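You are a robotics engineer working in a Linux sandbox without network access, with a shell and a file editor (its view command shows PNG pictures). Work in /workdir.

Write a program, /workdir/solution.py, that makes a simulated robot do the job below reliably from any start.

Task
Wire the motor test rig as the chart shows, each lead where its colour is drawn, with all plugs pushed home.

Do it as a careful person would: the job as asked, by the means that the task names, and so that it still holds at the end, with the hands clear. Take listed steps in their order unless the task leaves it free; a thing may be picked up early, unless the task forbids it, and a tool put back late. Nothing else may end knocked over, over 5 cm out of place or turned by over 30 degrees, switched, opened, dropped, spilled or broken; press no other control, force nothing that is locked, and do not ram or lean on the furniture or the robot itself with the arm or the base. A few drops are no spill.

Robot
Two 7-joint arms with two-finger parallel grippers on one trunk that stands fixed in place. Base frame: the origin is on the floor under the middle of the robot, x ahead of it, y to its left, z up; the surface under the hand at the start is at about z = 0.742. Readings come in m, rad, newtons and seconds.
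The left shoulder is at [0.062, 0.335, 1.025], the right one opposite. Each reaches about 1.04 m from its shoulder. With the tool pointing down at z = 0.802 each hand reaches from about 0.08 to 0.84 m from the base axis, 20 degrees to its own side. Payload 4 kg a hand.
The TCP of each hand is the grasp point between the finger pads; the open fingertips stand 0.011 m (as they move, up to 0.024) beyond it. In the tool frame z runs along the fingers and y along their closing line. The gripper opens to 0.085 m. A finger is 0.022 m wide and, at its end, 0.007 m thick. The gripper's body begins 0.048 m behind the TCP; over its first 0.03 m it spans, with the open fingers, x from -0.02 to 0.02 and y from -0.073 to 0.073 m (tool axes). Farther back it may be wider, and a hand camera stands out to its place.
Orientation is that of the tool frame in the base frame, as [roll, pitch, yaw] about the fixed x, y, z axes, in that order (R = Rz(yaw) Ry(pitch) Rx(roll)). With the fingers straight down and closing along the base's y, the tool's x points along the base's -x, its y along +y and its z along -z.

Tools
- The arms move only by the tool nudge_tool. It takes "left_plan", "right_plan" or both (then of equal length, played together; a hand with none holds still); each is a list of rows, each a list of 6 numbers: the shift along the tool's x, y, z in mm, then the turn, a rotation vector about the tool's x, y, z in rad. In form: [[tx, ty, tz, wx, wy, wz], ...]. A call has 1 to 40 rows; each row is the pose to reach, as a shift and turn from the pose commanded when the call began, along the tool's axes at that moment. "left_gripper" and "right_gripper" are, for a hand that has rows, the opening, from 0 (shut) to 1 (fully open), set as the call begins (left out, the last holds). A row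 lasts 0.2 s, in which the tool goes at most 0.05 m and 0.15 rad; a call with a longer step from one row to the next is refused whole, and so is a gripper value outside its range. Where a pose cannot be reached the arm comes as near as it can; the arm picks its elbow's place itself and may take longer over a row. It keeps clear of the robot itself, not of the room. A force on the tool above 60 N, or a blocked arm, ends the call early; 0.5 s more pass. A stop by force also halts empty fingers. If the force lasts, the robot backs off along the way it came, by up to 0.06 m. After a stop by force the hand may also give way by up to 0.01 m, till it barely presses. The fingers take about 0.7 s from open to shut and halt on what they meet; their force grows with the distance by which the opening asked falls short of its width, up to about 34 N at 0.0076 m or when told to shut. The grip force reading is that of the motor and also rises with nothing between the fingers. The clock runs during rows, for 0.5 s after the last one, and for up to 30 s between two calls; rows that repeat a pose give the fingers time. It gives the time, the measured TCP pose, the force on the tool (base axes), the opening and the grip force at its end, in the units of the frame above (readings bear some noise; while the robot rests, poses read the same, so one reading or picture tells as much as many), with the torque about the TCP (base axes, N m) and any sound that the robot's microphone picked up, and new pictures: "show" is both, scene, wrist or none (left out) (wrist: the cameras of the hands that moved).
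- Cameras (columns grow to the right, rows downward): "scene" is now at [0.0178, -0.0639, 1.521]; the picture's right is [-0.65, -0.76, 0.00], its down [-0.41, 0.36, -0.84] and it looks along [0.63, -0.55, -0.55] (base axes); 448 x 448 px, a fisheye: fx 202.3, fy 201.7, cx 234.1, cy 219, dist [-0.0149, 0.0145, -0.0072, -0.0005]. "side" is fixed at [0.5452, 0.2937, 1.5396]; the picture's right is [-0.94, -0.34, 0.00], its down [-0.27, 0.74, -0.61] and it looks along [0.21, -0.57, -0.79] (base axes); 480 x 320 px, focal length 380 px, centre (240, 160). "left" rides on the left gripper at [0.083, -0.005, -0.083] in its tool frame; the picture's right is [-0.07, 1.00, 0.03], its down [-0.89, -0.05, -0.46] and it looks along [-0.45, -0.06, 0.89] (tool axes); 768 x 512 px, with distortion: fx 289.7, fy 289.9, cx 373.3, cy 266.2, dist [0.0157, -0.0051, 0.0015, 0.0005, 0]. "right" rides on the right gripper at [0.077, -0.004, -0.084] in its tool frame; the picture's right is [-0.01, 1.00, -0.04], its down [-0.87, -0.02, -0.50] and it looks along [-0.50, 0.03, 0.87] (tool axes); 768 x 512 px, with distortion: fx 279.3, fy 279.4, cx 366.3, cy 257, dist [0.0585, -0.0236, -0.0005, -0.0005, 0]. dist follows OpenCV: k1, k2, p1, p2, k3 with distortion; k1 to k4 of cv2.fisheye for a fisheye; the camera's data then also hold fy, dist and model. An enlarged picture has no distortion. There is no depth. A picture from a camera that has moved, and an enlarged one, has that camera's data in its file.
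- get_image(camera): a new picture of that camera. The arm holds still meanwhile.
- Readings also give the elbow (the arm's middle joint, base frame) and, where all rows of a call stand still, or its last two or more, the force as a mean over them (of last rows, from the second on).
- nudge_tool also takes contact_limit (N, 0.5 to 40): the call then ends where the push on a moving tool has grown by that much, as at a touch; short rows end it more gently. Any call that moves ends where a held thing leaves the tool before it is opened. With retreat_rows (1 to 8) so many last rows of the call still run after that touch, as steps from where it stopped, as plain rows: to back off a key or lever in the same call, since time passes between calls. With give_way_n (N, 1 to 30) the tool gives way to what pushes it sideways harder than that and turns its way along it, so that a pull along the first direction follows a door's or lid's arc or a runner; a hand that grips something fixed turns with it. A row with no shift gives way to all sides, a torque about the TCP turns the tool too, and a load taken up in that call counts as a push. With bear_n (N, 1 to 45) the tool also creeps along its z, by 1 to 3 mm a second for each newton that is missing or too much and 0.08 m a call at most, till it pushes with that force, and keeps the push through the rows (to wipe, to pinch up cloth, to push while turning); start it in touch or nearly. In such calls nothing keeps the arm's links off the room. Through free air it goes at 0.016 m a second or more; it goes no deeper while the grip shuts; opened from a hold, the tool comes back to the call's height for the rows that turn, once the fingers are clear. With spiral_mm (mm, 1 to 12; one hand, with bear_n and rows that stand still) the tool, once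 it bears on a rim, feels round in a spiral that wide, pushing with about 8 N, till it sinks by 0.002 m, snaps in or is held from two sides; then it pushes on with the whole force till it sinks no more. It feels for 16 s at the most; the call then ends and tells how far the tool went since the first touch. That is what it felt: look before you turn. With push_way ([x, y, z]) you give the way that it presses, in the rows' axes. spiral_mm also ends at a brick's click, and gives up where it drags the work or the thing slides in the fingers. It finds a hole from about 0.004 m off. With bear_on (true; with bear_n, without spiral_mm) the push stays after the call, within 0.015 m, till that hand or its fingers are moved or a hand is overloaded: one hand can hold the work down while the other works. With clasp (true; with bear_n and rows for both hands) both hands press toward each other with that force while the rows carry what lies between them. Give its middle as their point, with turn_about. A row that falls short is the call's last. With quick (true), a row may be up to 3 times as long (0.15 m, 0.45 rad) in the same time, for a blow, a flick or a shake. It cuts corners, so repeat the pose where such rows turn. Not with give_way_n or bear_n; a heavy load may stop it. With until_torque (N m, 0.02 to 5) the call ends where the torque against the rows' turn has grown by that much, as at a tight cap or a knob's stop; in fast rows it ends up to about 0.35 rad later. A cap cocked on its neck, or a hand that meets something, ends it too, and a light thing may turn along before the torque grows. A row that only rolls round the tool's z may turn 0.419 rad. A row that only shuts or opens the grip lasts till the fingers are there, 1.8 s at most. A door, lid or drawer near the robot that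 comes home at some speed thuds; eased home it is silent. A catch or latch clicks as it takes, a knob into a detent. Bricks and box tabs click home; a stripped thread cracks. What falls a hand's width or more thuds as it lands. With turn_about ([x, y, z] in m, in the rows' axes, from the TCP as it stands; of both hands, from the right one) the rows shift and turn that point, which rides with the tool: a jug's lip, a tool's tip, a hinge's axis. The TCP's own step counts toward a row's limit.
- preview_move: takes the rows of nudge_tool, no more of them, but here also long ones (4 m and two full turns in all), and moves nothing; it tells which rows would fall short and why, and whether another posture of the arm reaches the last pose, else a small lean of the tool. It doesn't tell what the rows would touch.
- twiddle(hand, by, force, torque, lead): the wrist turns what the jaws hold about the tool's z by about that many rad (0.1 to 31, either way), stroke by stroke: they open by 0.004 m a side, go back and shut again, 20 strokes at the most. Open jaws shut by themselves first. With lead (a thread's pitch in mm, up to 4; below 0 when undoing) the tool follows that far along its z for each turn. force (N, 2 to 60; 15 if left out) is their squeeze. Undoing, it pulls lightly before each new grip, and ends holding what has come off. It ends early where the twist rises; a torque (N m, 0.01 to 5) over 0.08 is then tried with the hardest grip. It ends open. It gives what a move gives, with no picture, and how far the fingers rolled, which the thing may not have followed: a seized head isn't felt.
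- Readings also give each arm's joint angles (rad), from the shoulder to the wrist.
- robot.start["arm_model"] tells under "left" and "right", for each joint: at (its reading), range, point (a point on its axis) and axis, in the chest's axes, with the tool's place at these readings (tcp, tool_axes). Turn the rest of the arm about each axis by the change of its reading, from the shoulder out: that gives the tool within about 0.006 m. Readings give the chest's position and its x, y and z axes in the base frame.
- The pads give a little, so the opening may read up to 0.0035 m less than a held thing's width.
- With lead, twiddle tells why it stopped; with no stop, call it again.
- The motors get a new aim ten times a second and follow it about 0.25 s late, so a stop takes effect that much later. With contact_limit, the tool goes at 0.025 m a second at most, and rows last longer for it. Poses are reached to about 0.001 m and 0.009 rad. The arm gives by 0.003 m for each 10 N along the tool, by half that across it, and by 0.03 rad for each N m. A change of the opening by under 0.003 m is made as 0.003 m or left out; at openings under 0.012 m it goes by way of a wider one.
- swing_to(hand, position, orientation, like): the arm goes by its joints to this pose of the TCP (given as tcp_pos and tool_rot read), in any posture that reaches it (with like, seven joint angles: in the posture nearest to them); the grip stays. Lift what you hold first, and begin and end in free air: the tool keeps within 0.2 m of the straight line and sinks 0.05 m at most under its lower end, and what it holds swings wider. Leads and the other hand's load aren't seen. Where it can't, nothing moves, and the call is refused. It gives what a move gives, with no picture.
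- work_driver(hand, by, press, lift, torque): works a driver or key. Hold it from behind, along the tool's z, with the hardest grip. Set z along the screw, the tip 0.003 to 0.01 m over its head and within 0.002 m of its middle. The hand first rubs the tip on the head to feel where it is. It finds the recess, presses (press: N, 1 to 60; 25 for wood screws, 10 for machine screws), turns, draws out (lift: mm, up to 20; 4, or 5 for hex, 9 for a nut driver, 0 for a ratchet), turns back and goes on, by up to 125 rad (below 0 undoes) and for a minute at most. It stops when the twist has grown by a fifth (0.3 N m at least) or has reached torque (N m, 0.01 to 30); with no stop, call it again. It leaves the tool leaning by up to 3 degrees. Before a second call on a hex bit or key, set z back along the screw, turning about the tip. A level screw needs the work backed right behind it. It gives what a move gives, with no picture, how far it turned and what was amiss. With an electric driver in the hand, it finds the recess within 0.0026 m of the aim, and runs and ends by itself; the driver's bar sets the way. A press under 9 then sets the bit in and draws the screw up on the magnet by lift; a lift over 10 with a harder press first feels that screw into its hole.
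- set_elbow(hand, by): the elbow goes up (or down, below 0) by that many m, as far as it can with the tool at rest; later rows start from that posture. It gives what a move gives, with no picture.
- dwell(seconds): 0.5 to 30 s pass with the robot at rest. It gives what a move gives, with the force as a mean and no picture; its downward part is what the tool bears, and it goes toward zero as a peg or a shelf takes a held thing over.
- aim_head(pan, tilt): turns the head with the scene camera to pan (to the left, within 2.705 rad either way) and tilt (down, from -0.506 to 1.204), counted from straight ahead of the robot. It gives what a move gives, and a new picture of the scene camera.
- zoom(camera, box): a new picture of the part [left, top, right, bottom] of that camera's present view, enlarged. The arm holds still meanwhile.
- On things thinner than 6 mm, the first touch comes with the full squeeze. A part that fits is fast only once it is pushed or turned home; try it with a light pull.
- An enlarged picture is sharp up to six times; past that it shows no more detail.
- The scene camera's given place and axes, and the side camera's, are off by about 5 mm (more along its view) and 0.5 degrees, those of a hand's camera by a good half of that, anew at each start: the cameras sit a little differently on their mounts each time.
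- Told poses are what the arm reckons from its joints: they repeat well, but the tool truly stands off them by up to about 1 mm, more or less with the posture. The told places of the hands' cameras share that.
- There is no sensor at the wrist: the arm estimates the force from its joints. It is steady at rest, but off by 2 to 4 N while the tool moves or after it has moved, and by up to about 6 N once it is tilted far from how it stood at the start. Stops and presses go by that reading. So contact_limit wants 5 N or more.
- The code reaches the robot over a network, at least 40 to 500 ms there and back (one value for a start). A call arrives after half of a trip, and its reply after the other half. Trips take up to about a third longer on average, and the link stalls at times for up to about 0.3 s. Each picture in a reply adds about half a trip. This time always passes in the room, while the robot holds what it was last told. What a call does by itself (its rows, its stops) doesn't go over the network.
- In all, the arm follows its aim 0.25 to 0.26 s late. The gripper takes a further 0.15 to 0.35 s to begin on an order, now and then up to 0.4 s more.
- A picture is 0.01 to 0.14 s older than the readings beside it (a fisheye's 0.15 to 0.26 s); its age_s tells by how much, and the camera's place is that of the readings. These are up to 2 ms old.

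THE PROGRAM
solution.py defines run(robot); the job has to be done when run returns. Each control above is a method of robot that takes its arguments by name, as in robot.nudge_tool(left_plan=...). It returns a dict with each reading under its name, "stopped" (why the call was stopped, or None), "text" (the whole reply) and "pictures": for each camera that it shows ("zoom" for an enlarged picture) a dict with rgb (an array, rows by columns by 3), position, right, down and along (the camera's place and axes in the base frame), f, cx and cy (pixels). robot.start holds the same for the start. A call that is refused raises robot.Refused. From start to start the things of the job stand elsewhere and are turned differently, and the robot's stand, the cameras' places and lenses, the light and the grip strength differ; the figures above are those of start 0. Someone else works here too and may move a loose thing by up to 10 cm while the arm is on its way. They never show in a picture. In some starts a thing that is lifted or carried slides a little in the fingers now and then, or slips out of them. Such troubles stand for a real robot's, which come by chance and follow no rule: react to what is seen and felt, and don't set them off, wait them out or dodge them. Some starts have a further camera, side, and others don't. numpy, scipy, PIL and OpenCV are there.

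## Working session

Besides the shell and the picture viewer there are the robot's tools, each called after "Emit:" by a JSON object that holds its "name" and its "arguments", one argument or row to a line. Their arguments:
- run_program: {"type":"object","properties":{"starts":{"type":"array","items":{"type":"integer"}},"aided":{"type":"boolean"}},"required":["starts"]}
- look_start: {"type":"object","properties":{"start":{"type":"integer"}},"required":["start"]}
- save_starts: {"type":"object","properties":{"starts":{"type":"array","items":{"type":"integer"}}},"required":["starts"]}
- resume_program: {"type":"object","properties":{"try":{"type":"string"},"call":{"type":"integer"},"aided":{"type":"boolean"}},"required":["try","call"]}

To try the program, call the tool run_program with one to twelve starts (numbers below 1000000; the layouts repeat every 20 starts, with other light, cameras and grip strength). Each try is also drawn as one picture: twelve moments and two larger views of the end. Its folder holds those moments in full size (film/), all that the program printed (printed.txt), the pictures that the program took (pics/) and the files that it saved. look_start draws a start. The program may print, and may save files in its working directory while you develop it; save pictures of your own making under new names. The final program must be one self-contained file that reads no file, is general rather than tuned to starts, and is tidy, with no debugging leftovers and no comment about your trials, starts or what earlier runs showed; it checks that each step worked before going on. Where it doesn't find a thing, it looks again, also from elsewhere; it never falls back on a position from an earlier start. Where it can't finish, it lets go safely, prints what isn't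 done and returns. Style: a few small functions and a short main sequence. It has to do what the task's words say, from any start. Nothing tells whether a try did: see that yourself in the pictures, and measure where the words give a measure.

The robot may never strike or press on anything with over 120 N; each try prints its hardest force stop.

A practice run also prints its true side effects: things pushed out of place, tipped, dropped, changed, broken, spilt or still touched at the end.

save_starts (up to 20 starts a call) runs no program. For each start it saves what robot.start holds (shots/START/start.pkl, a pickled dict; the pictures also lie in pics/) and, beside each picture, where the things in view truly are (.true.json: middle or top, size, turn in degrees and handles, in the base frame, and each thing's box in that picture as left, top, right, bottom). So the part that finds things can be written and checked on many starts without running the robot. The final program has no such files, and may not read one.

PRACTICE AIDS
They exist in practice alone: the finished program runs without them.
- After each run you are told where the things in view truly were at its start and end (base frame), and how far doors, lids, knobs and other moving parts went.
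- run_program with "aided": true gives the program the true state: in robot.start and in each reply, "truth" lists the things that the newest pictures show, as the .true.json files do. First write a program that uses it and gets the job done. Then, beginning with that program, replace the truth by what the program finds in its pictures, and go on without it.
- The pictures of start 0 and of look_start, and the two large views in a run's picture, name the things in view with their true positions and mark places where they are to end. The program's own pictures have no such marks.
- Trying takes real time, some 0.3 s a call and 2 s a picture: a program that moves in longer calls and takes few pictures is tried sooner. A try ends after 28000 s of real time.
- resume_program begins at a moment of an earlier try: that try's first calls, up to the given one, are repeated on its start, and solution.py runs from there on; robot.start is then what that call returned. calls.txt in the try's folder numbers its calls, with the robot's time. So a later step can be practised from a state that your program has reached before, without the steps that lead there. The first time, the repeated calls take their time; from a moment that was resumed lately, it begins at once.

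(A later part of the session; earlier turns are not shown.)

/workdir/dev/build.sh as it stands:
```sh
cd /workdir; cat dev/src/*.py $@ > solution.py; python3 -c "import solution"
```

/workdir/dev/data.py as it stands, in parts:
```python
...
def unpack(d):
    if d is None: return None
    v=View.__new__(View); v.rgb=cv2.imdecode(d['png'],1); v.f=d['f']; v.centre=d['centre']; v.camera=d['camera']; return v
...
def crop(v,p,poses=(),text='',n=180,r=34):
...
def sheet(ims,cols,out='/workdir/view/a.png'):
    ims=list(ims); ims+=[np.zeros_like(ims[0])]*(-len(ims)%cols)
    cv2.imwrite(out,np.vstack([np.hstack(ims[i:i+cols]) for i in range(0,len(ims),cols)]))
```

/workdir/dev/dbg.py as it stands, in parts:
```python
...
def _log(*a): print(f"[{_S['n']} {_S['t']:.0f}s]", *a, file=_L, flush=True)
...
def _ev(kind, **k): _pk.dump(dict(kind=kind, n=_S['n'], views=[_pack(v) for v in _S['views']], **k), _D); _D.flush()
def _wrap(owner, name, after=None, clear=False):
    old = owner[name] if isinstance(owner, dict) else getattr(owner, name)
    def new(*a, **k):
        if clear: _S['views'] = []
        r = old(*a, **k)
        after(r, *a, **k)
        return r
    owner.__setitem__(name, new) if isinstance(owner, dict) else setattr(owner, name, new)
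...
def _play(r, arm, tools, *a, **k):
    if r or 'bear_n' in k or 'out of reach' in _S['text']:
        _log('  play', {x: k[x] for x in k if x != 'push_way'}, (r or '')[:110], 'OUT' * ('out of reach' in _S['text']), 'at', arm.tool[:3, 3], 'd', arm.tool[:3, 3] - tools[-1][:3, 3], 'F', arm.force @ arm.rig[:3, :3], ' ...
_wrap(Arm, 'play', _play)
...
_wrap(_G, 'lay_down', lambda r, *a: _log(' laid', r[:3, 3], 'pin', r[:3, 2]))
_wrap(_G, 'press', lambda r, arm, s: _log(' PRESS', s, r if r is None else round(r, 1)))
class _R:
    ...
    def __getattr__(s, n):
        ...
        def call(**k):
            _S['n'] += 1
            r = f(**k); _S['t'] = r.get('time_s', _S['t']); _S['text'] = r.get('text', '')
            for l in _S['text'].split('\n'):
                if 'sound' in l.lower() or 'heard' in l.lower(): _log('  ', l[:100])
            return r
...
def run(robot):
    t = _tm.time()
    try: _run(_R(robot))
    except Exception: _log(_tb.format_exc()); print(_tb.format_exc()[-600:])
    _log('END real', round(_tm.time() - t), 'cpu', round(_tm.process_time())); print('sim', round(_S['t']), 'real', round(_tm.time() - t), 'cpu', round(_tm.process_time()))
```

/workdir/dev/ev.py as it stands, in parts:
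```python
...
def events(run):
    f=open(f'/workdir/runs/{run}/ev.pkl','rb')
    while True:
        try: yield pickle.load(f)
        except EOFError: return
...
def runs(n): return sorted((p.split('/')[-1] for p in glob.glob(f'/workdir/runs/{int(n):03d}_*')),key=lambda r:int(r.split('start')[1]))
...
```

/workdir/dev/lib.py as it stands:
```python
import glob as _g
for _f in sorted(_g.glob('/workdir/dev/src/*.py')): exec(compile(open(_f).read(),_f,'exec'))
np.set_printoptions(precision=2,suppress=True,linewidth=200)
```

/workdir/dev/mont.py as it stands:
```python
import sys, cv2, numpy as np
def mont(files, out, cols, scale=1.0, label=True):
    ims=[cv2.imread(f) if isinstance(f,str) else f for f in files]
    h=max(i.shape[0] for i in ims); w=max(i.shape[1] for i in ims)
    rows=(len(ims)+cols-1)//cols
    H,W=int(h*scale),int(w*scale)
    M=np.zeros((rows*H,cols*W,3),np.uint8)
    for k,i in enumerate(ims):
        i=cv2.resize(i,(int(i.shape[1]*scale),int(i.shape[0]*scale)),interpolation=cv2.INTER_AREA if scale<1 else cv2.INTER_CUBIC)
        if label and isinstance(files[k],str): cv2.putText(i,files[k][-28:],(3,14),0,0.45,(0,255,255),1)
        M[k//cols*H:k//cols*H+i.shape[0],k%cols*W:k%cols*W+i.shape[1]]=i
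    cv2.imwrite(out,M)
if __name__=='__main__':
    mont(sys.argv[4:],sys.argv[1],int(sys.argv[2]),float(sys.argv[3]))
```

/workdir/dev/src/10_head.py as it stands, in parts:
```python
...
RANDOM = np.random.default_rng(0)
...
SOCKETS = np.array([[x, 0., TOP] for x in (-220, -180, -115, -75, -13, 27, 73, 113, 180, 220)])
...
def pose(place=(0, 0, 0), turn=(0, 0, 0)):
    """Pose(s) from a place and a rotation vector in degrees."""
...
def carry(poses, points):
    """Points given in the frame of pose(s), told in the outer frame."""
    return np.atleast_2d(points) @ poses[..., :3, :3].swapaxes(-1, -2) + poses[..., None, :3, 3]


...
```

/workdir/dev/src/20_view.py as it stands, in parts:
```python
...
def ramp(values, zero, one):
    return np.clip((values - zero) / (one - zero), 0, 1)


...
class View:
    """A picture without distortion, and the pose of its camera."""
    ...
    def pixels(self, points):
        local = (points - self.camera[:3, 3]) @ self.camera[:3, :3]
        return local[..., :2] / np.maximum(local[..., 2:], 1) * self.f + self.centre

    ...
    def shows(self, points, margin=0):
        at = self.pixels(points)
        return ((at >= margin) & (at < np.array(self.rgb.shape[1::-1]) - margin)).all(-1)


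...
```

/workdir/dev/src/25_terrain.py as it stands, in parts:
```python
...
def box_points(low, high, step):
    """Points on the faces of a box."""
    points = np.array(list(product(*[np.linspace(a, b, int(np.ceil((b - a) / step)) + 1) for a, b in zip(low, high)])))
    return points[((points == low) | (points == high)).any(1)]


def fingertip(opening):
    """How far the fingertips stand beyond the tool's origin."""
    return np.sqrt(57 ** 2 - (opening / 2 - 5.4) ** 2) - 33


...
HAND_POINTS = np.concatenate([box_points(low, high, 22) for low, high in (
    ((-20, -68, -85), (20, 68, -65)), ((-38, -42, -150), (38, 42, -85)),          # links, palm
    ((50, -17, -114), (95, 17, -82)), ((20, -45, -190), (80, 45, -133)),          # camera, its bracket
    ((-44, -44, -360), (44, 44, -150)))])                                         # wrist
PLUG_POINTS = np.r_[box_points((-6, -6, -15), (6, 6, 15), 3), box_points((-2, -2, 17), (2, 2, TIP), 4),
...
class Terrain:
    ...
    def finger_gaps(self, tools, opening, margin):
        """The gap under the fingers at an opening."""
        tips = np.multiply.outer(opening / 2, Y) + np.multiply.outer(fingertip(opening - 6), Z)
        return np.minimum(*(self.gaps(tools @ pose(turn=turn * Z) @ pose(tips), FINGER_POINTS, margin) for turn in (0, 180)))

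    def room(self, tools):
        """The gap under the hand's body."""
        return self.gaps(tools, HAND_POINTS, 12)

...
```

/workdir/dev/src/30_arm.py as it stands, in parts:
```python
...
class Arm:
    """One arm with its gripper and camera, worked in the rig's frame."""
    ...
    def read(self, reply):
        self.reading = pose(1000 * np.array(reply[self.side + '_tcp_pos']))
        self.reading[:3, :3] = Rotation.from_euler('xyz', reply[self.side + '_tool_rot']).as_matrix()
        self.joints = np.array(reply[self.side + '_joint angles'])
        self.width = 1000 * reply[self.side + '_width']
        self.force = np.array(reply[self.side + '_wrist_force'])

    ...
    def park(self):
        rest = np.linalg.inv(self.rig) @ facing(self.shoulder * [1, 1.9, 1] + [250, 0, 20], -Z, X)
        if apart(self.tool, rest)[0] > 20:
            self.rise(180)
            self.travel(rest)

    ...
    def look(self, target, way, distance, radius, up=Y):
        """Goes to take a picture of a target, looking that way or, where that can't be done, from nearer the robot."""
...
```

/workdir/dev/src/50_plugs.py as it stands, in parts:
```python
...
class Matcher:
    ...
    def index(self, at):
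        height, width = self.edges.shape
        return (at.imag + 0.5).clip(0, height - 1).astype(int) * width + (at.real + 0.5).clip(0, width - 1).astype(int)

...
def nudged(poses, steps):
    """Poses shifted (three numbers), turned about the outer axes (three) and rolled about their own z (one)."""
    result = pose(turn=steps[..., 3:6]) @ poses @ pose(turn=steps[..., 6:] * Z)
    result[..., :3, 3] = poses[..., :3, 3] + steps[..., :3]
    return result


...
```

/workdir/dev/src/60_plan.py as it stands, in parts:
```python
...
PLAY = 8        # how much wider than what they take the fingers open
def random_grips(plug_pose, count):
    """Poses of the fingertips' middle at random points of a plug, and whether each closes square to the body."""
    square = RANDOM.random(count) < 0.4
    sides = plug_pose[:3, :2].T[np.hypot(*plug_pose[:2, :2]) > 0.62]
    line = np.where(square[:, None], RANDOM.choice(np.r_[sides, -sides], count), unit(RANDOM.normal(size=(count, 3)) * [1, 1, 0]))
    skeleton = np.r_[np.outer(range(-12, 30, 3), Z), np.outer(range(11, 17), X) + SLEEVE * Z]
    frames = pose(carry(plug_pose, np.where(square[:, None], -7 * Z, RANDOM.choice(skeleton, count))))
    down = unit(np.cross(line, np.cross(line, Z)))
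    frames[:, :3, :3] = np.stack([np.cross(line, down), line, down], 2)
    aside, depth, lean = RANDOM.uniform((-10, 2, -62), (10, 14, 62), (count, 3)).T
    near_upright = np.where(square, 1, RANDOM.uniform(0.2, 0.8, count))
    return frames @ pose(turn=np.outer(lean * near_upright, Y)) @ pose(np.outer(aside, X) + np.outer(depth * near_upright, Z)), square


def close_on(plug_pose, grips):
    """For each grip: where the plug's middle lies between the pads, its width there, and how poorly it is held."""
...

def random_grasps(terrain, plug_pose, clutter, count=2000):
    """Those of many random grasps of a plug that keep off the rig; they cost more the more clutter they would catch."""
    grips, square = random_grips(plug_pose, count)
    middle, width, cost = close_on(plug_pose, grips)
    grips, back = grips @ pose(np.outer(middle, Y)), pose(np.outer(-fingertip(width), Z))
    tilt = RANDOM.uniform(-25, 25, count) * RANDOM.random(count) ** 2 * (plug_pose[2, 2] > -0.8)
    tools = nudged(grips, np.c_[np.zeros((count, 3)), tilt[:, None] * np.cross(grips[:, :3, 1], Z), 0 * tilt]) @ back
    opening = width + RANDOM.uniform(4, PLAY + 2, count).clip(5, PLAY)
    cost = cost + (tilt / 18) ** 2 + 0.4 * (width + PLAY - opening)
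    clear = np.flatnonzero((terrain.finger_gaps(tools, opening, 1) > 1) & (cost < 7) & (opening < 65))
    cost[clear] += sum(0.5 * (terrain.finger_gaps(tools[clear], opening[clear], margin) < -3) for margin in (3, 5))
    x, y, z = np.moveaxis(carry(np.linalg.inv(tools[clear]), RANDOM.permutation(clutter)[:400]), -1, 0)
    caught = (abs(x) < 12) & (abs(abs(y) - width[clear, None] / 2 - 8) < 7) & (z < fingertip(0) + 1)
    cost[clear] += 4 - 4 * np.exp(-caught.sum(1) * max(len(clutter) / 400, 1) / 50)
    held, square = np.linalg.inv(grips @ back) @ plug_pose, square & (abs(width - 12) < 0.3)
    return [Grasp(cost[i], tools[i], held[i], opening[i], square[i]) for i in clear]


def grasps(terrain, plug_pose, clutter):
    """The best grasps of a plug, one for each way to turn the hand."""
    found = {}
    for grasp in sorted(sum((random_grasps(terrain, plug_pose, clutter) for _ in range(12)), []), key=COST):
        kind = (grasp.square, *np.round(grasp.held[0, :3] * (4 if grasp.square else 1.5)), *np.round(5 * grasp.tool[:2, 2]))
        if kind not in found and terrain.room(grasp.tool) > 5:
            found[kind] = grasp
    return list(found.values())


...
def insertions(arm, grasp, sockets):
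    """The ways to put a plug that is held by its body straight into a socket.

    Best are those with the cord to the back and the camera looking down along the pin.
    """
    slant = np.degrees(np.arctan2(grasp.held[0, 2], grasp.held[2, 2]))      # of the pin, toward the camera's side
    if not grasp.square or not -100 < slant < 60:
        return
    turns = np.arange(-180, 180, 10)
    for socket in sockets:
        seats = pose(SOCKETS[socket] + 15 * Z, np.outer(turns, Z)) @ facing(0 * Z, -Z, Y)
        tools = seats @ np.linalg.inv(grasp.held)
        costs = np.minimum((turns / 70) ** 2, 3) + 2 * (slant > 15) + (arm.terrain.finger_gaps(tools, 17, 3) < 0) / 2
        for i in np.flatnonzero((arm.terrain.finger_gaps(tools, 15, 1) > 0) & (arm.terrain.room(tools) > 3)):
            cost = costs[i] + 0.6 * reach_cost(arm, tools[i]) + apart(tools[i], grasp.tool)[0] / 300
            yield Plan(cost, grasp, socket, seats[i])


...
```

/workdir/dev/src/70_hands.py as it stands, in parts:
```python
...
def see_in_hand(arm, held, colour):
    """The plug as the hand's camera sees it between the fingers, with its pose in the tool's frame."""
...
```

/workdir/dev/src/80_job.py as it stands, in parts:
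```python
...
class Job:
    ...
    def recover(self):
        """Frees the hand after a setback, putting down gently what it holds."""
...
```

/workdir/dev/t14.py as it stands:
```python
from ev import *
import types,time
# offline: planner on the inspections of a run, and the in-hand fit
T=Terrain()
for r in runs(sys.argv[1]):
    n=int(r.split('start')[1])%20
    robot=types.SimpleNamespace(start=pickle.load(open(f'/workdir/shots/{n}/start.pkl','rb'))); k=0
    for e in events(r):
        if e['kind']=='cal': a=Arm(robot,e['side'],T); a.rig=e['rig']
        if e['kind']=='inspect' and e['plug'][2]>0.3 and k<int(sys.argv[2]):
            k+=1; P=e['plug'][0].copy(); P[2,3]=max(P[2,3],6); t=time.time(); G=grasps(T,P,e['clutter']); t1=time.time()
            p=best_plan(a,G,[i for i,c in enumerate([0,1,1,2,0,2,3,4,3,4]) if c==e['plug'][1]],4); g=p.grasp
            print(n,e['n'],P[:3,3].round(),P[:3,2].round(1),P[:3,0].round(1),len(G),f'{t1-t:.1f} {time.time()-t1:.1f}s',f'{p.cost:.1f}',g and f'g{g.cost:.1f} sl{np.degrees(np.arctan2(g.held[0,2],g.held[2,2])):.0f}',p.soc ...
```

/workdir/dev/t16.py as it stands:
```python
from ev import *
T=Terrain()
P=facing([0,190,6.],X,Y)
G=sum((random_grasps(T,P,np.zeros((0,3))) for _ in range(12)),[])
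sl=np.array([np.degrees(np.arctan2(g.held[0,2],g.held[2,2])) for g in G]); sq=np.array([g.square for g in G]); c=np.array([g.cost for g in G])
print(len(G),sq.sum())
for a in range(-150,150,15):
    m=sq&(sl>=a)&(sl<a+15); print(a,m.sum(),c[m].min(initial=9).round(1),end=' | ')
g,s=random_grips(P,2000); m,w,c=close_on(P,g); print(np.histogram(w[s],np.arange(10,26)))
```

```bash
cd /workdir/dev; python3 - <<'E'
def sub(f,a,b):
    s=open(f).read(); assert a in s,(f,a); open(f,'w').write(s.replace(a,b))
s=open('src/60_plan.py').read()
i=s.index('def random_grasps('); j=s.index('    cost[clear] += sum(')
s=s[:i]+'''def random_grasps(terrain, plug_pose, clutter, count=2000):
    """Those of many random grasps of a plug that keep off the rig; they cost more the more clutter they would catch."""
    grips, square = random_grips(plug_pose, count)
    tilt = RANDOM.uniform(-25, 25, count) * RANDOM.random(count) ** 2 * (plug_pose[2, 2] > -0.8)
    play, gaps = RANDOM.uniform(4, PLAY + 4, count).clip(5, PLAY), np.full(count, np.inf)
    for _ in range(2):      # the second time lifted off the ground
        grips = pose(np.outer((1.2 - gaps).clip(0, 15), Z)) @ grips
        middle, width, cost = close_on(plug_pose, grips)
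        grips, back, opening = grips @ pose(np.outer(middle, Y)), pose(np.outer(-fingertip(width), Z)), width + play
        tools = nudged(grips, np.c_[np.zeros((count, 3)), tilt[:, None] * np.cross(grips[:, :3, 1], Z), 0 * tilt]) @ back
        gaps = terrain.finger_gaps(tools, opening, 1)
    cost = cost + (tilt / 18) ** 2 + 0.4 * (PLAY - play)
    clear = np.flatnonzero((gaps > 0.9) & (cost < 7) & (opening < 65))
'''+s[j:]
open('src/60_plan.py','w').write(s)
sub('src/60_plan.py',"np.where(square[:, None], -7 * Z,","np.where(square[:, None], -11 * Z,")
E
python3 t16.py; python3 - <<'E'
import cv2,numpy as np,glob
f=[sorted(glob.glob('/workdir/runs/012_start15/film/*'))[i] for i in (2,4,6)]
ims=[cv2.imread(x) for x in f]; print(ims[0].shape)
ims=[cv2.resize(i[i.shape[0]//4:i.shape[0]*4//5,i.shape[1]//3:],None,fx=2,fy=2,interpolation=cv2.INTER_CUBIC) for i in ims]
s=[cv2.imread(x) for x in sorted(glob.glob('/workdir/shots/*/pics/*side.png'))[:3]]
a=np.hstack(ims); b=np.hstack(s); b=cv2.resize(b,(a.shape[1],b.shape[0]*a.shape[1]//b.shape[1])); cv2.imwrite('/workdir/view/a.png',np.vstack([a,b]))
E
```

```text
22535 6152
-150 342 0.8 | -135 395 0.8 | -120 359 0.7 | -105 333 0.7 | -90 305 0.7 | -75 321 0.8 | -60 423 0.8 | -45 443 0.8 | -30 60 0.8 | -15 0 9.0 | 0 0 9.0 | 15 51 0.8 | 30 446 0.8 | 45 452 0.8 | 60 368 0.8 | 75 289 0.7 | 90 355 0.6 | 105 405 0.7 | 120 378 0.8 | 135 346 0.8 | (array([  0,   0, 385,   0,   0,   0,   0,   0,   0,   0,   0,   0,   0, 417,   0]), array([10, 11, 12, 13, 14, 15, 16, 17, 18, 19, 20, 21, 22, 23, 24, 25]))
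(400, 640, 3)
```

View /workdir/view/a.png

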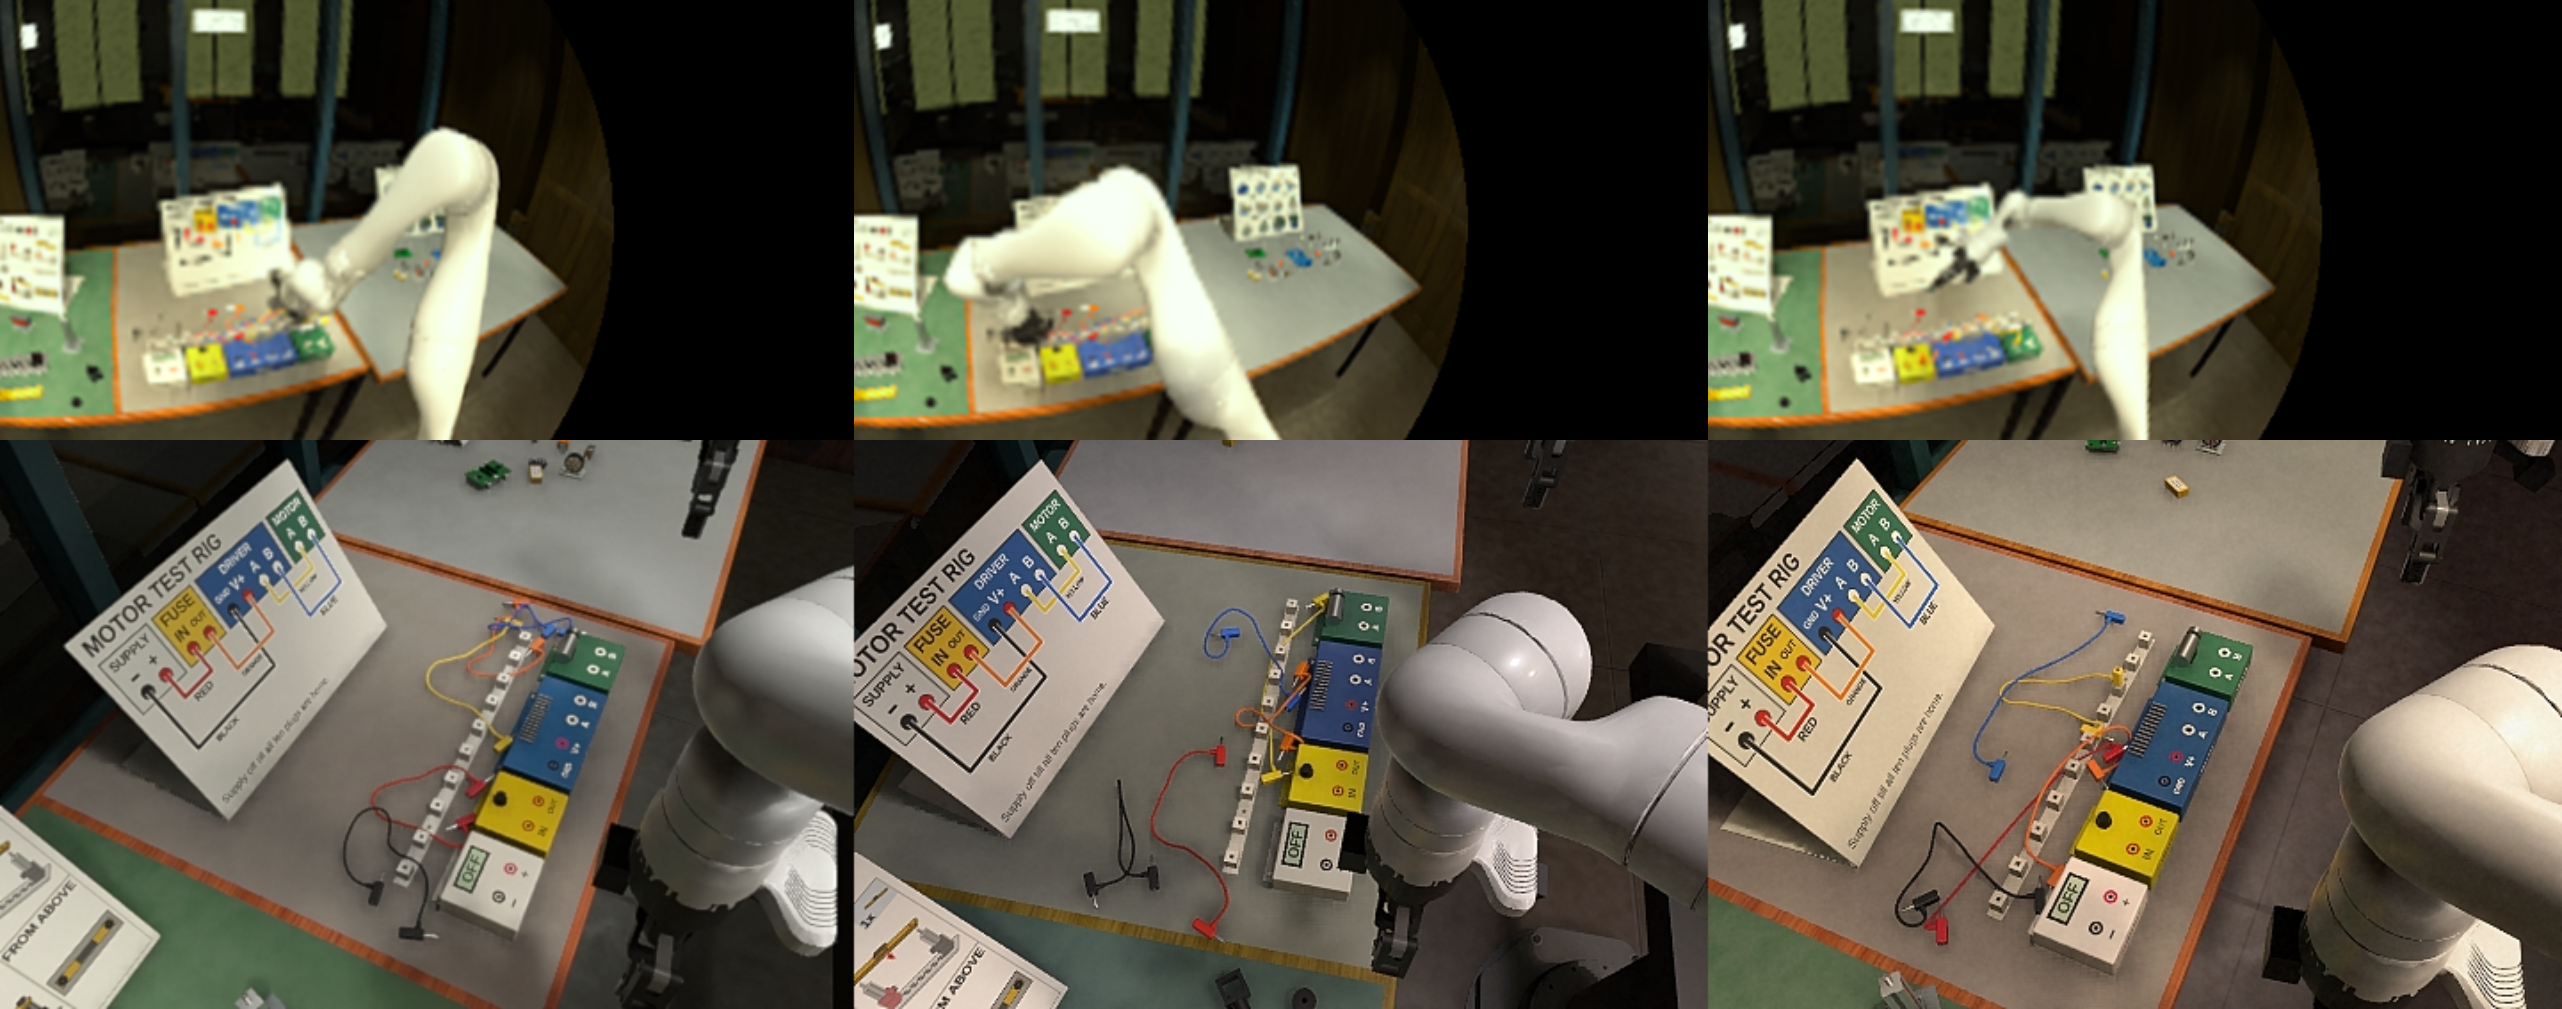

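```bash
cd /workdir/dev; cat > t17.py <<'E'
from data import *
import types
T=[]
for n in range(20):
    s=pickle.load(open(f'/workdir/shots/{n}/start.pkl','rb'))
    if 'side' not in s['pictures']: continue
    v=View(s['pictures']['side'])
    for side in ('left','right'):
        a=Arm(types.SimpleNamespace(start=s),side,None); c=carry(a.reading,-130*Z)[0]
        if not v.shows(c,25): continue
        im=crop(v,c,[],f'{n} {side} {np.round(s[side+"_tool_rot"],1)}',400,170); k=200/(v.f*170/np.linalg.norm(v.camera[:3,3]-c))
        for q in (v.pixels(carry(a.reading,HAND_POINTS[HAND_POINTS[:,0]>45]))-v.pixels(c))*k+200: cv2.circle(im,tuple(q.astype(int)),1,(0,255,0),-1)
        cv2.circle(im,tuple(((v.pixels(1000*s['pictures'][side]['position'])-v.pixels(c))*k+200).astype(int)),4,(0,0,255),1)
        T.append(im)
print(len(T)); sheet(T[:8],4)
E
python3 t17.py
```

```text
20
```

View /workdir/view/a.png

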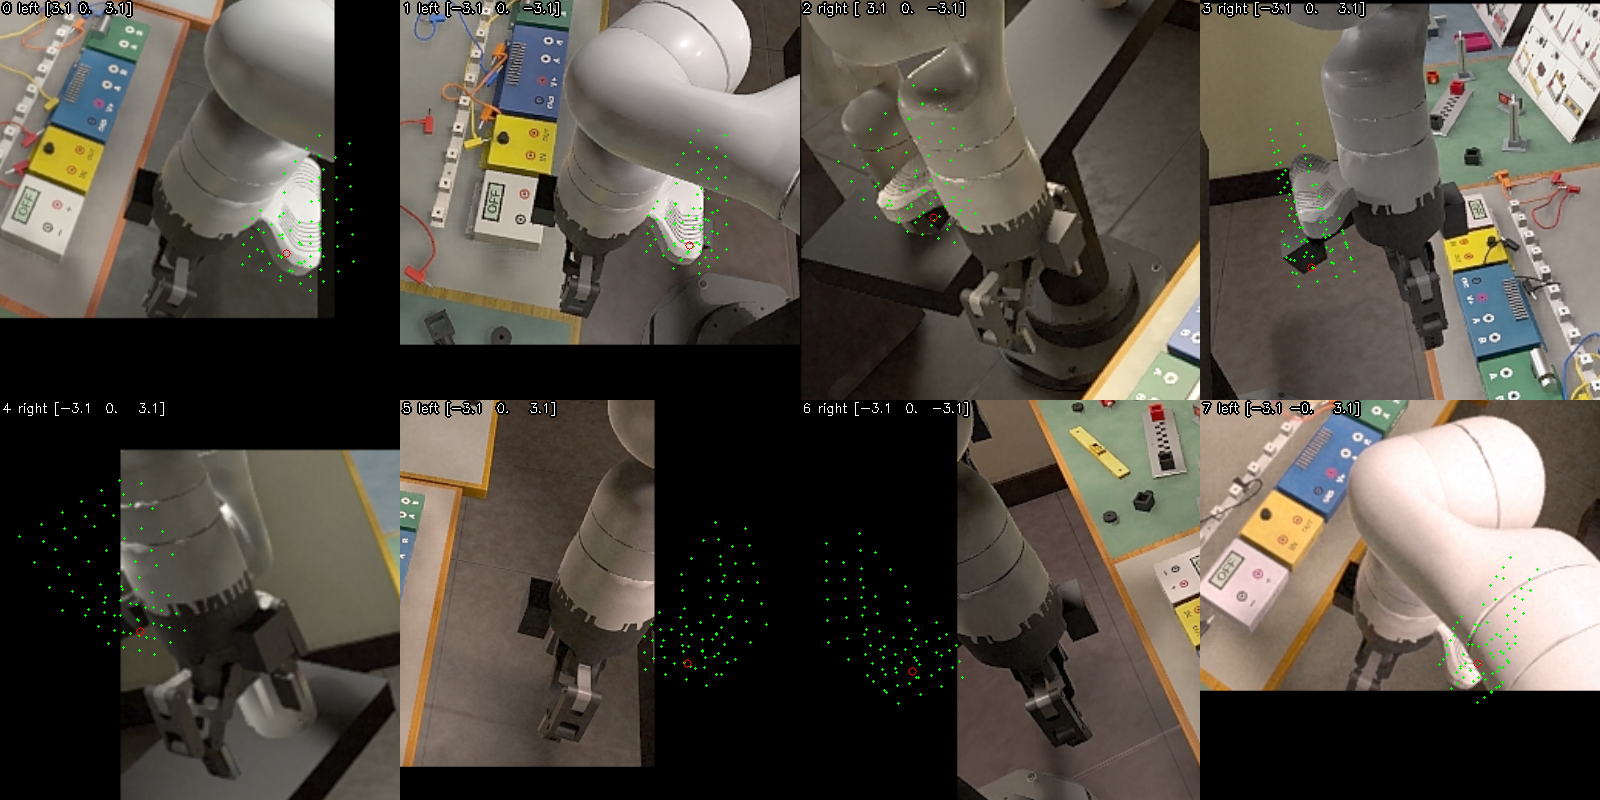

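```bash
cd /workdir/dev; cat > t17.py <<'E'
from data import *
import types
T=[]
B=box_points((-60,-16,-136),(-38,16,-104),100)
for n in range(20):
    s=pickle.load(open(f'/workdir/shots/{n}/start.pkl','rb'))
    if 'side' not in s['pictures']: continue
    v=View(s['pictures']['side'])
    for side in ('left','right'):
        a=Arm(types.SimpleNamespace(start=s),side,None); c=carry(a.reading,-120*Z-20*X)[0]
        if not v.shows(c,25): continue
        im=crop(v,c,[],f'{n} {side}',300,85); k=150/(v.f*85/np.linalg.norm(v.camera[:3,3]-c))
        ring=np.array([[44*np.cos(t),44*np.sin(t),-146] for t in np.arange(0,6.3,0.3)])
        for P,col in ((B,(0,255,0)),(ring,(0,0,255))):
          for q in (v.pixels(carry(a.reading,P))-v.pixels(c))*k+150: cv2.circle(im,tuple(q.astype(int)),1,col,-1)
        T.append(im)
print(len(T)); sheet(T[:15],5)
E
python3 t17.py
```

```text
21
```

View /workdir/view/a.png

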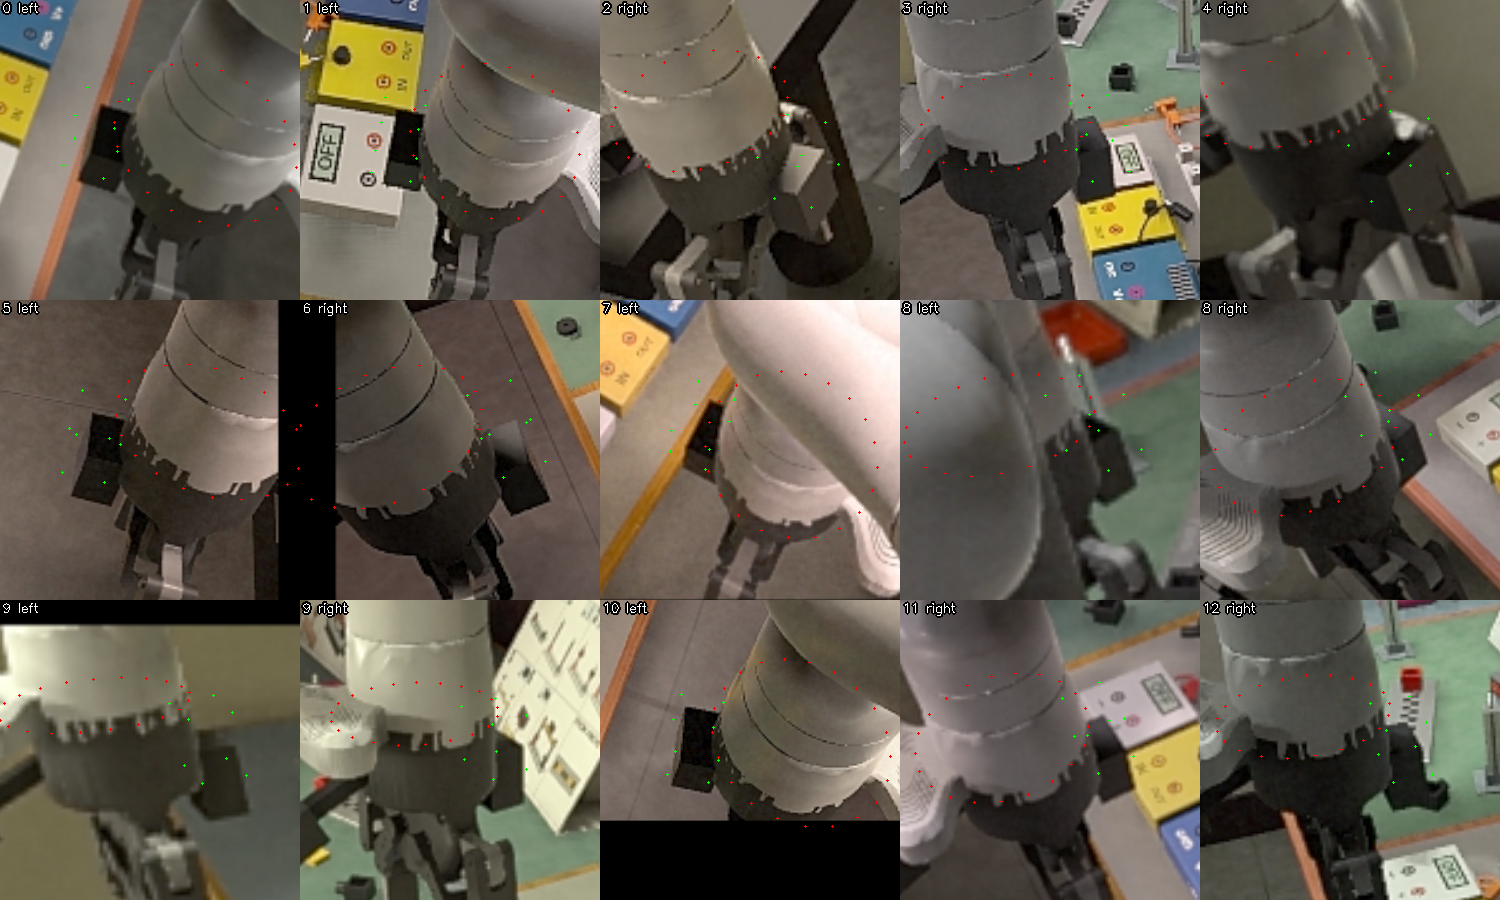

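```bash
cd /workdir/dev; python3 - <<'E'
def sub(f,a,b):
    s=open(f).read(); assert a in s,(f,a); open(f,'w').write(s.replace(a,b))
sub('src/25_terrain.py','''    ((-44, -44, -360), (44, 44, -150)))])                                         # wrist''','''    ((-59, -21, -121), (-38, 21, -77)),                                           # the box on the palm's other side
    ((-44, -44, -260), (44, 44, -150)), ((-58, -58, -370), (58, 58, -270)))])     # wrist''')
sub('src/60_plan.py',"for _ in range(12)), [])","for _ in range(8)), [])")
sub('src/60_plan.py','''        costs = np.minimum((turns / 70) ** 2, 3) + 2 * (slant > 15) + (arm.terrain.finger_gaps(tools, 17, 3) < 0) / 2
        for i in np.flatnonzero((arm.terrain.finger_gaps(tools, 15, 1) > 0) & (arm.terrain.room(tools) > 3)):''','''        room = arm.terrain.room(tools)
        costs = np.minimum((turns / 70) ** 2, 3) + 2 * (slant > 15)
        costs += (ramp(room, 30, 0) + (arm.terrain.finger_gaps(tools, 17, 3) < 3)) / 2
        for i in np.flatnonzero((arm.terrain.finger_gaps(tools, 15, 1) > 0) & (room > 3)):''')
E
python3 t14.py 12 14
cat > t18.py <<'E'
from ev import *
import types
T=[]
for r in runs(sys.argv[1]):
  prev=None
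  for e in events(r):
    if e['kind']=='hand':
        if prev!='hand': held=e['held']; k=0
        k+=1
        if k<=2:
            v=unpack(e['views'][0]); a=types.SimpleNamespace(tool=np.eye(4),grey=e['grey'],picture=lambda *a:v)
            p=see_in_hand(a,held,e['plug'][1]); P=p.pose; sl=lambda h:np.degrees(np.arctan2(h[0,2],h[2,2]))
            T.append(crop(v,carry(P,12*Z)[0],[P],f"{r[9:]} {e['n']} f{p.fit:.2f} {sl(held):.0f}>{sl(P):.0f} {(P-held)[:3,3].round(1)}",260,36))
    prev=e['kind']
print(len(T)); sheet(T[:24],6)
E
python3 t18.py 12
```

```text
0 54 [226. 101.   6.] [-1.   0.3 -0. ] [-0.3 -1.   0. ] 185 0.9 0.7s 5.0 g3.2 sl-60 5 -0.0
0 76 [ 15. 188.   7.] [-0.9  0.4  0. ] [-0.4 -0.9 -0.2] 300 1.2 0.4s 2.1 g1.1 sl-56 5 -0.0
0 115 [266.  89.   6.] [1.  0.1 0. ] [-0.1  1.   0. ] 337 0.9 0.2s 4.7 g3.1 sl-85 9 -20.0
0 135 [190. 222.   8.] [ 0.5 -0.9  0.1] [0.8 0.4 0.4] 223 1.0 0.1s 6.0 g1.5 sl124 None 
0 157 [138. 250.   9.] [ 0.9 -0.3  0.3] [0.2 0.9 0.3] 106 0.9 0.1s 6.3 g1.7 sl-145 None 
0 185 [13. 80.  8.] [ 0.9 -0.4 -0. ] [ 0.4  0.9 -0. ] 85 0.6 0.1s 5.9 g3.7 sl-81 8 -10.0
0 216 [ 19. 187.   6.] [0.9 0.4 0.1] [-0.4  0.9  0.1] 300 1.1 0.5s 2.1 g1.0 sl-57 6 -10.0
0 238 [ 69. 168.  10.] [0.8 0.3 0.4] [-0.4  0.9  0. ] 370 1.1 0.2s 2.2 g0.9 sl-82 8 -10.0
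0 268 [-73.  87.   6.] [ 0.9 -0.4  0.2] [ 0.4  0.9 -0.1] 92 0.6 0.0s 5.9 g1.4 sl-123 None 
0 291 [-41. 190.   6.] [ 0.4  0.9 -0.1] [-0.9  0.4  0.1] 278 1.2 0.5s 2.0 g0.9 sl-62 2 -0.0
0 326 [-128.   80.    9.] [-0.7  0.7 -0.3] [-0.7 -0.7 -0. ] 75 0.6 0.0s 6.9 g2.2 sl67 None 
0 345 [-264.  143.    6.] [1.  0.2 0. ] [-0.2  1.   0. ] 245 1.1 0.1s 5.0 g0.7 sl-100 None 
0 366 [-118.  211.    6.] [ 1.  -0.3  0. ] [0.3 1.  0. ] 270 1.4 0.1s 4.1 g1.2 sl-85 0 -50.0
0 388 [-180.  216.    6.] [ 1.  -0.2 -0. ] [ 0.2  1.  -0. ] 249 1.3 0.1s 4.8 g1.7 sl-85 0 -50.0
3 55 [-348.  128.    6.] [ 0.1 -1.  -0. ] [1.  0.1 0. ] 18 0.6 0.0s 6.2 g1.6 sl84 None 
3 63 [-309.  130.    6.] [ 1. -0.  0.] [0.  1.  0.1] 171 1.2 0.1s 5.7 g1.2 sl-124 None 
3 91 [297.  88.   7.] [ 0.3 -0.9  0.2] [0.9 0.3 0. ] 421 1.3 0.2s 5.8 g1.4 sl107 None 
3 115 [ 91. 184.   9.] [-0.9  0.4 -0.2] [-0.5 -0.8  0.3] 296 1.0 0.5s 2.5 g1.4 sl-52 6 -0.0
3 145 [229. 224.   6.] [-1.  -0.1  0.1] [ 0.1 -1.   0. ] 275 1.3 0.1s 5.7 g1.1 sl126 None 
3 165 [ 80. 192.   7.] [-0.9 -0.3 -0.1] [ 0.3 -1.   0.1] 308 1.4 0.2s 2.6 g1.3 sl-77 9 -20.0
3 187 [225. 188.   6.] [-1.  -0.1  0. ] [ 0.1 -1.   0.2] 334 1.2 0.1s 5.8 g1.3 sl-147 None 
3 207 [-118.   88.    6.] [-0.8 -0.5  0.1] [ 0.5 -0.8 -0. ] 108 0.6 0.1s 6.0 g1.5 sl-108 None 
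3 238 [-89. 187.   6.] [-0.9  0.4  0. ] [-0.4 -0.9  0.1] 296 1.2 0.4s 1.9 g0.8 sl-58 4 -0.0
3 269 [-23. 178.   6.] [-0.4  0.9  0. ] [-0.9 -0.4  0. ] 281 1.3 0.3s 1.9 g0.8 sl-64 4 -0.0
3 305 [-12.  87.   6.] [ 1. -0.  0.] [ 0.  1. -0.] 140 0.7 0.1s 5.2 g3.4 sl-71 4 -40.0
3 334 [-26. 191.   6.] [-0.9 -0.4 -0. ] [ 0.4 -0.9  0.3] 250 0.9 0.1s 5.8 g1.4 sl-91 None 
3 353 [173. 161.   6.] [ 0.1  1.  -0. ] [-1.   0.1  0.1] 274 1.1 0.1s 3.8 g2.4 sl-69 9 -20.0
3 372 [188.  98.   6.] [-0.8 -0.6 -0. ] [ 0.6 -0.7 -0.3] 133 0.7 0.1s 7.2 g5.2 sl-68 8 -10.0
15 55 [280.  97.   7.] [1.  0.1 0. ] [-0.1  1.   0.1] 378 1.1 0.3s 1.7 g0.8 sl-82 8 -10.0
15 88 [50. 86.  8.] [ 0.9  0.3 -0. ] [-0.3  0.9 -0.1] 140 0.6 0.1s 7.3 g2.4 sl-71 None 
15 109 [-87.  77.   9.] [ 1.  -0.2  0.1] [ 0.2  1.  -0.1] 75 0.6 0.0s 6.5 g1.9 sl110 None 
15 131 [ 18. 100.   9.] [-0.8 -0.6 -0. ] [ 0.6 -0.8  0.1] 137 0.6 0.1s 7.9 g3.0 sl95 None 
15 146 [208.  92.   7.] [-0.8  0.6 -0.1] [-0.6 -0.8  0.1] 98 0.6 0.1s 4.9 g3.2 sl-84 9 -20.0
15 167 [177. 223.   8.] [ 0.1  1.  -0. ] [-0.9  0.1  0.3] 226 0.9 0.4s 2.1 g1.0 sl-58 9 -10.0
15 201 [ 50. 215.   6.] [-1.   0.2  0. ] [-0.2 -1.  -0. ] 279 1.2 0.6s 1.9 g0.9 sl-42 5 -0.0
15 238 [-36. 213.   6.] [-1.  0. -0.] [-0. -1. -0.] 285 1.1 0.9s 2.7 g1.5 sl-44 2 -0.0
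15 280 [-142.   76.    8.] [0.9 0.5 0. ] [-0.5  0.9 -0.1] 92 0.6 0.0s 6.1 g1.6 sl99 None 
15 304 [-95. 197.   6.] [ 0.8  0.6 -0. ] [-0.6  0.8  0. ] 274 1.3 0.3s 3.1 g1.8 sl-60 0 -0.0
15 341 [-290.  173.    6.] [-0.8 -0.5  0. ] [ 0.5 -0.8  0. ] 174 1.3 0.1s 3.5 g1.9 sl-65 0 -0.0
15 361 [-234.  200.    7.] [-1.  0.  0.] [-0.  -1.   0.1] 237 1.3 0.4s 1.8 g0.8 sl-51 0 -0.0
15 406 [-48. 131.   9.] [-0.3  0.9 -0.2] [-1.  -0.3  0.1] 170 0.7 0.1s 6.3 g1.8 sl59 None 
15 426 [-106.  196.   11.] [ 0.8  0.5 -0.2] [-0.4  0.8  0.4] 314 1.2 0.3s 1.8 g0.9 sl-53 2 -0.0
39
```

View /workdir/view/a.png

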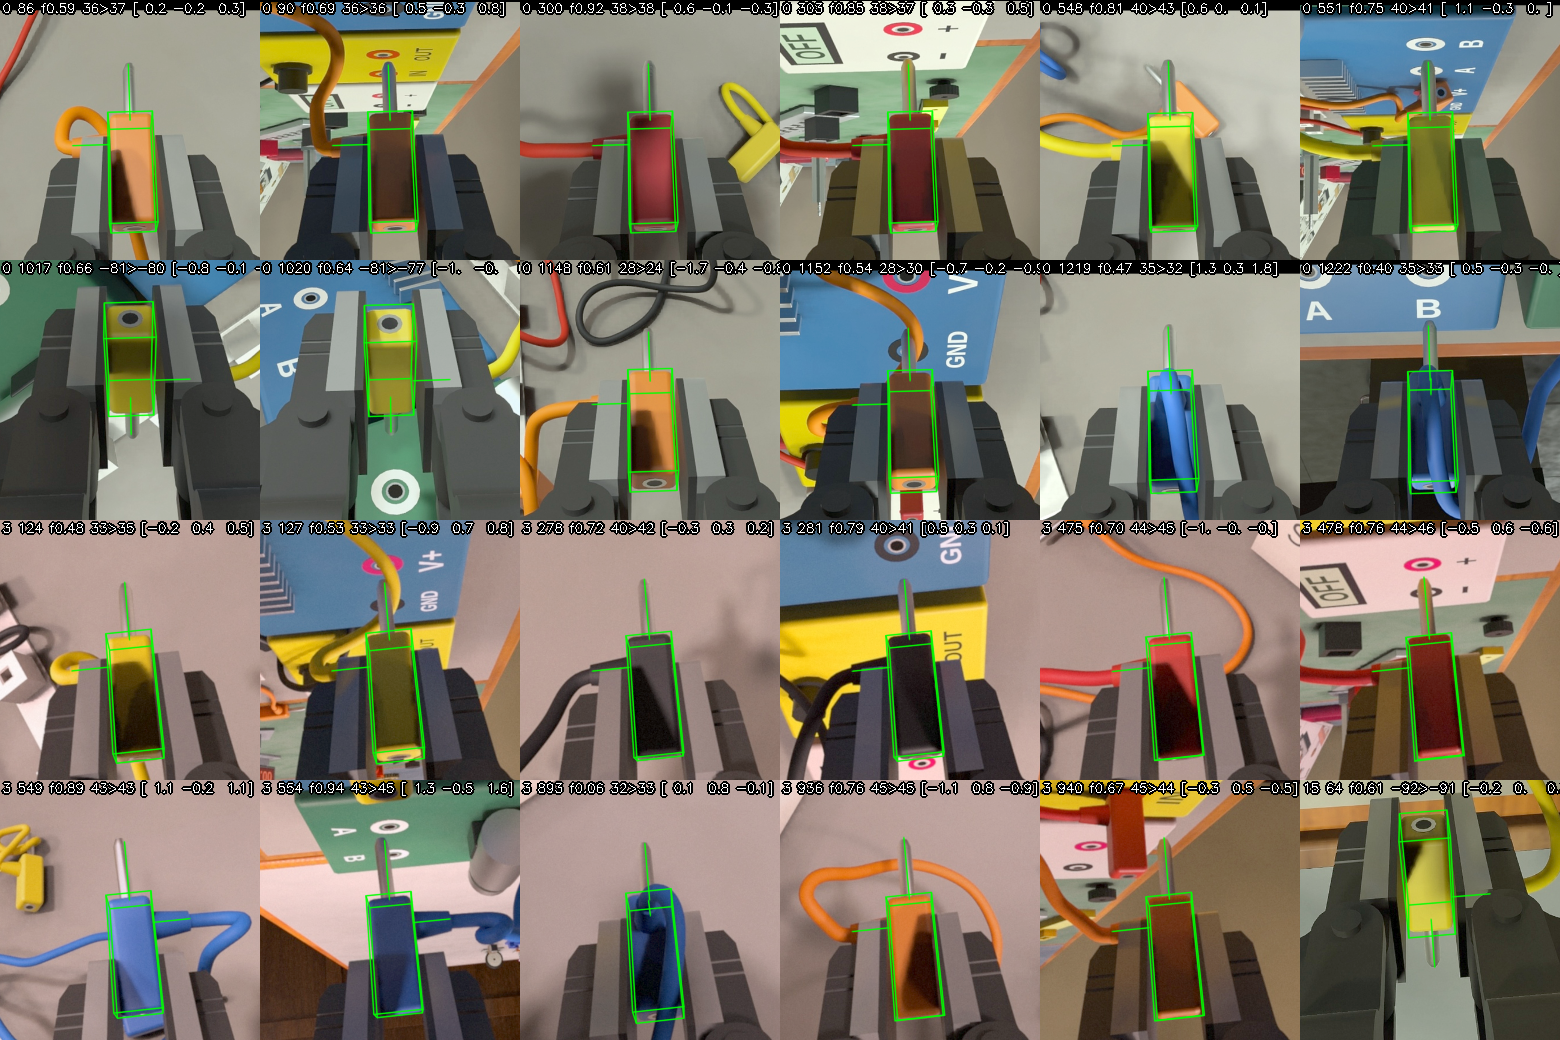

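```bash
cd /workdir/dev; python3 - <<'E'
def sub(f,a,b):
    s=open(f).read(); assert a in s,(f,a); open(f,'w').write(s.replace(a,b))
sub('src/60_plan.py',"+ 2 * (slant > 15)\n","+ np.interp(slant, (-66, -45, -20, -5, 10, 30), (0, 1, 1, 0, 0, 1.5))\n")
sub('dbg.py',"""_wrap(_G, 'press', lambda r, arm, s: _log(' PRESS', s, r if r is None else round(r, 1)))""",
"""_wrap(_G, 'press', lambda r, arm, s, *a: _log(' PRESS', abs(SOCKETS[:, 0] - s[0]).argmin() if s[1] == 0 else 'top', r if r is None else round(r, 1)))
_wrap(_G, 'cord_across', lambda r, arm, s: (r is None or _log(' CORD across', s, r), _ev('socket', socket=s, way=r)), True)
_wrap(_G, 'feel_height', lambda r, arm: _ev('cal', side=arm.side, rig=arm.rig, mount=arm.mount, grey=arm.grey))
_wrap(Job, '__init__', lambda r, job, robot: _S.update(job=job))""")
sub('dbg.py',"(r or '')[:110]","(r or '').split('hand): ')[-1].split(';')[0].replace('the force on the tool changed by as much as was asked', 'TOUCH').replace('it sank and bears again, or is held from two sides', 'SANK')[:80]")
sub('dbg.py',"            _S['n'] += 1\n","            _S['n'] += 1\n            if _S['t'] > _S.get('cap', 2200): raise TimeoutError\n")
sub('dbg.py',"    except Exception: _log(","    except TimeoutError: print('TIME', sorted(_S['job'].filled))\n    except Exception: _log(")
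sub('dbg.py',"    _log('END real'","""    _S['cap'] = 1e9
    with suppress(Exception):
        job = _S['job']; job.recover(); _S['views'] = []
        for x in (-130, 130): job.arm.look(np.array([x, 70, 30]), 0.5 * Y - Z, 400, 150)
        _ev('end'); job.arm.park()
    _log('END real'""")
E
sh build.sh dev/dbg.py
```

```text
(no output)
```

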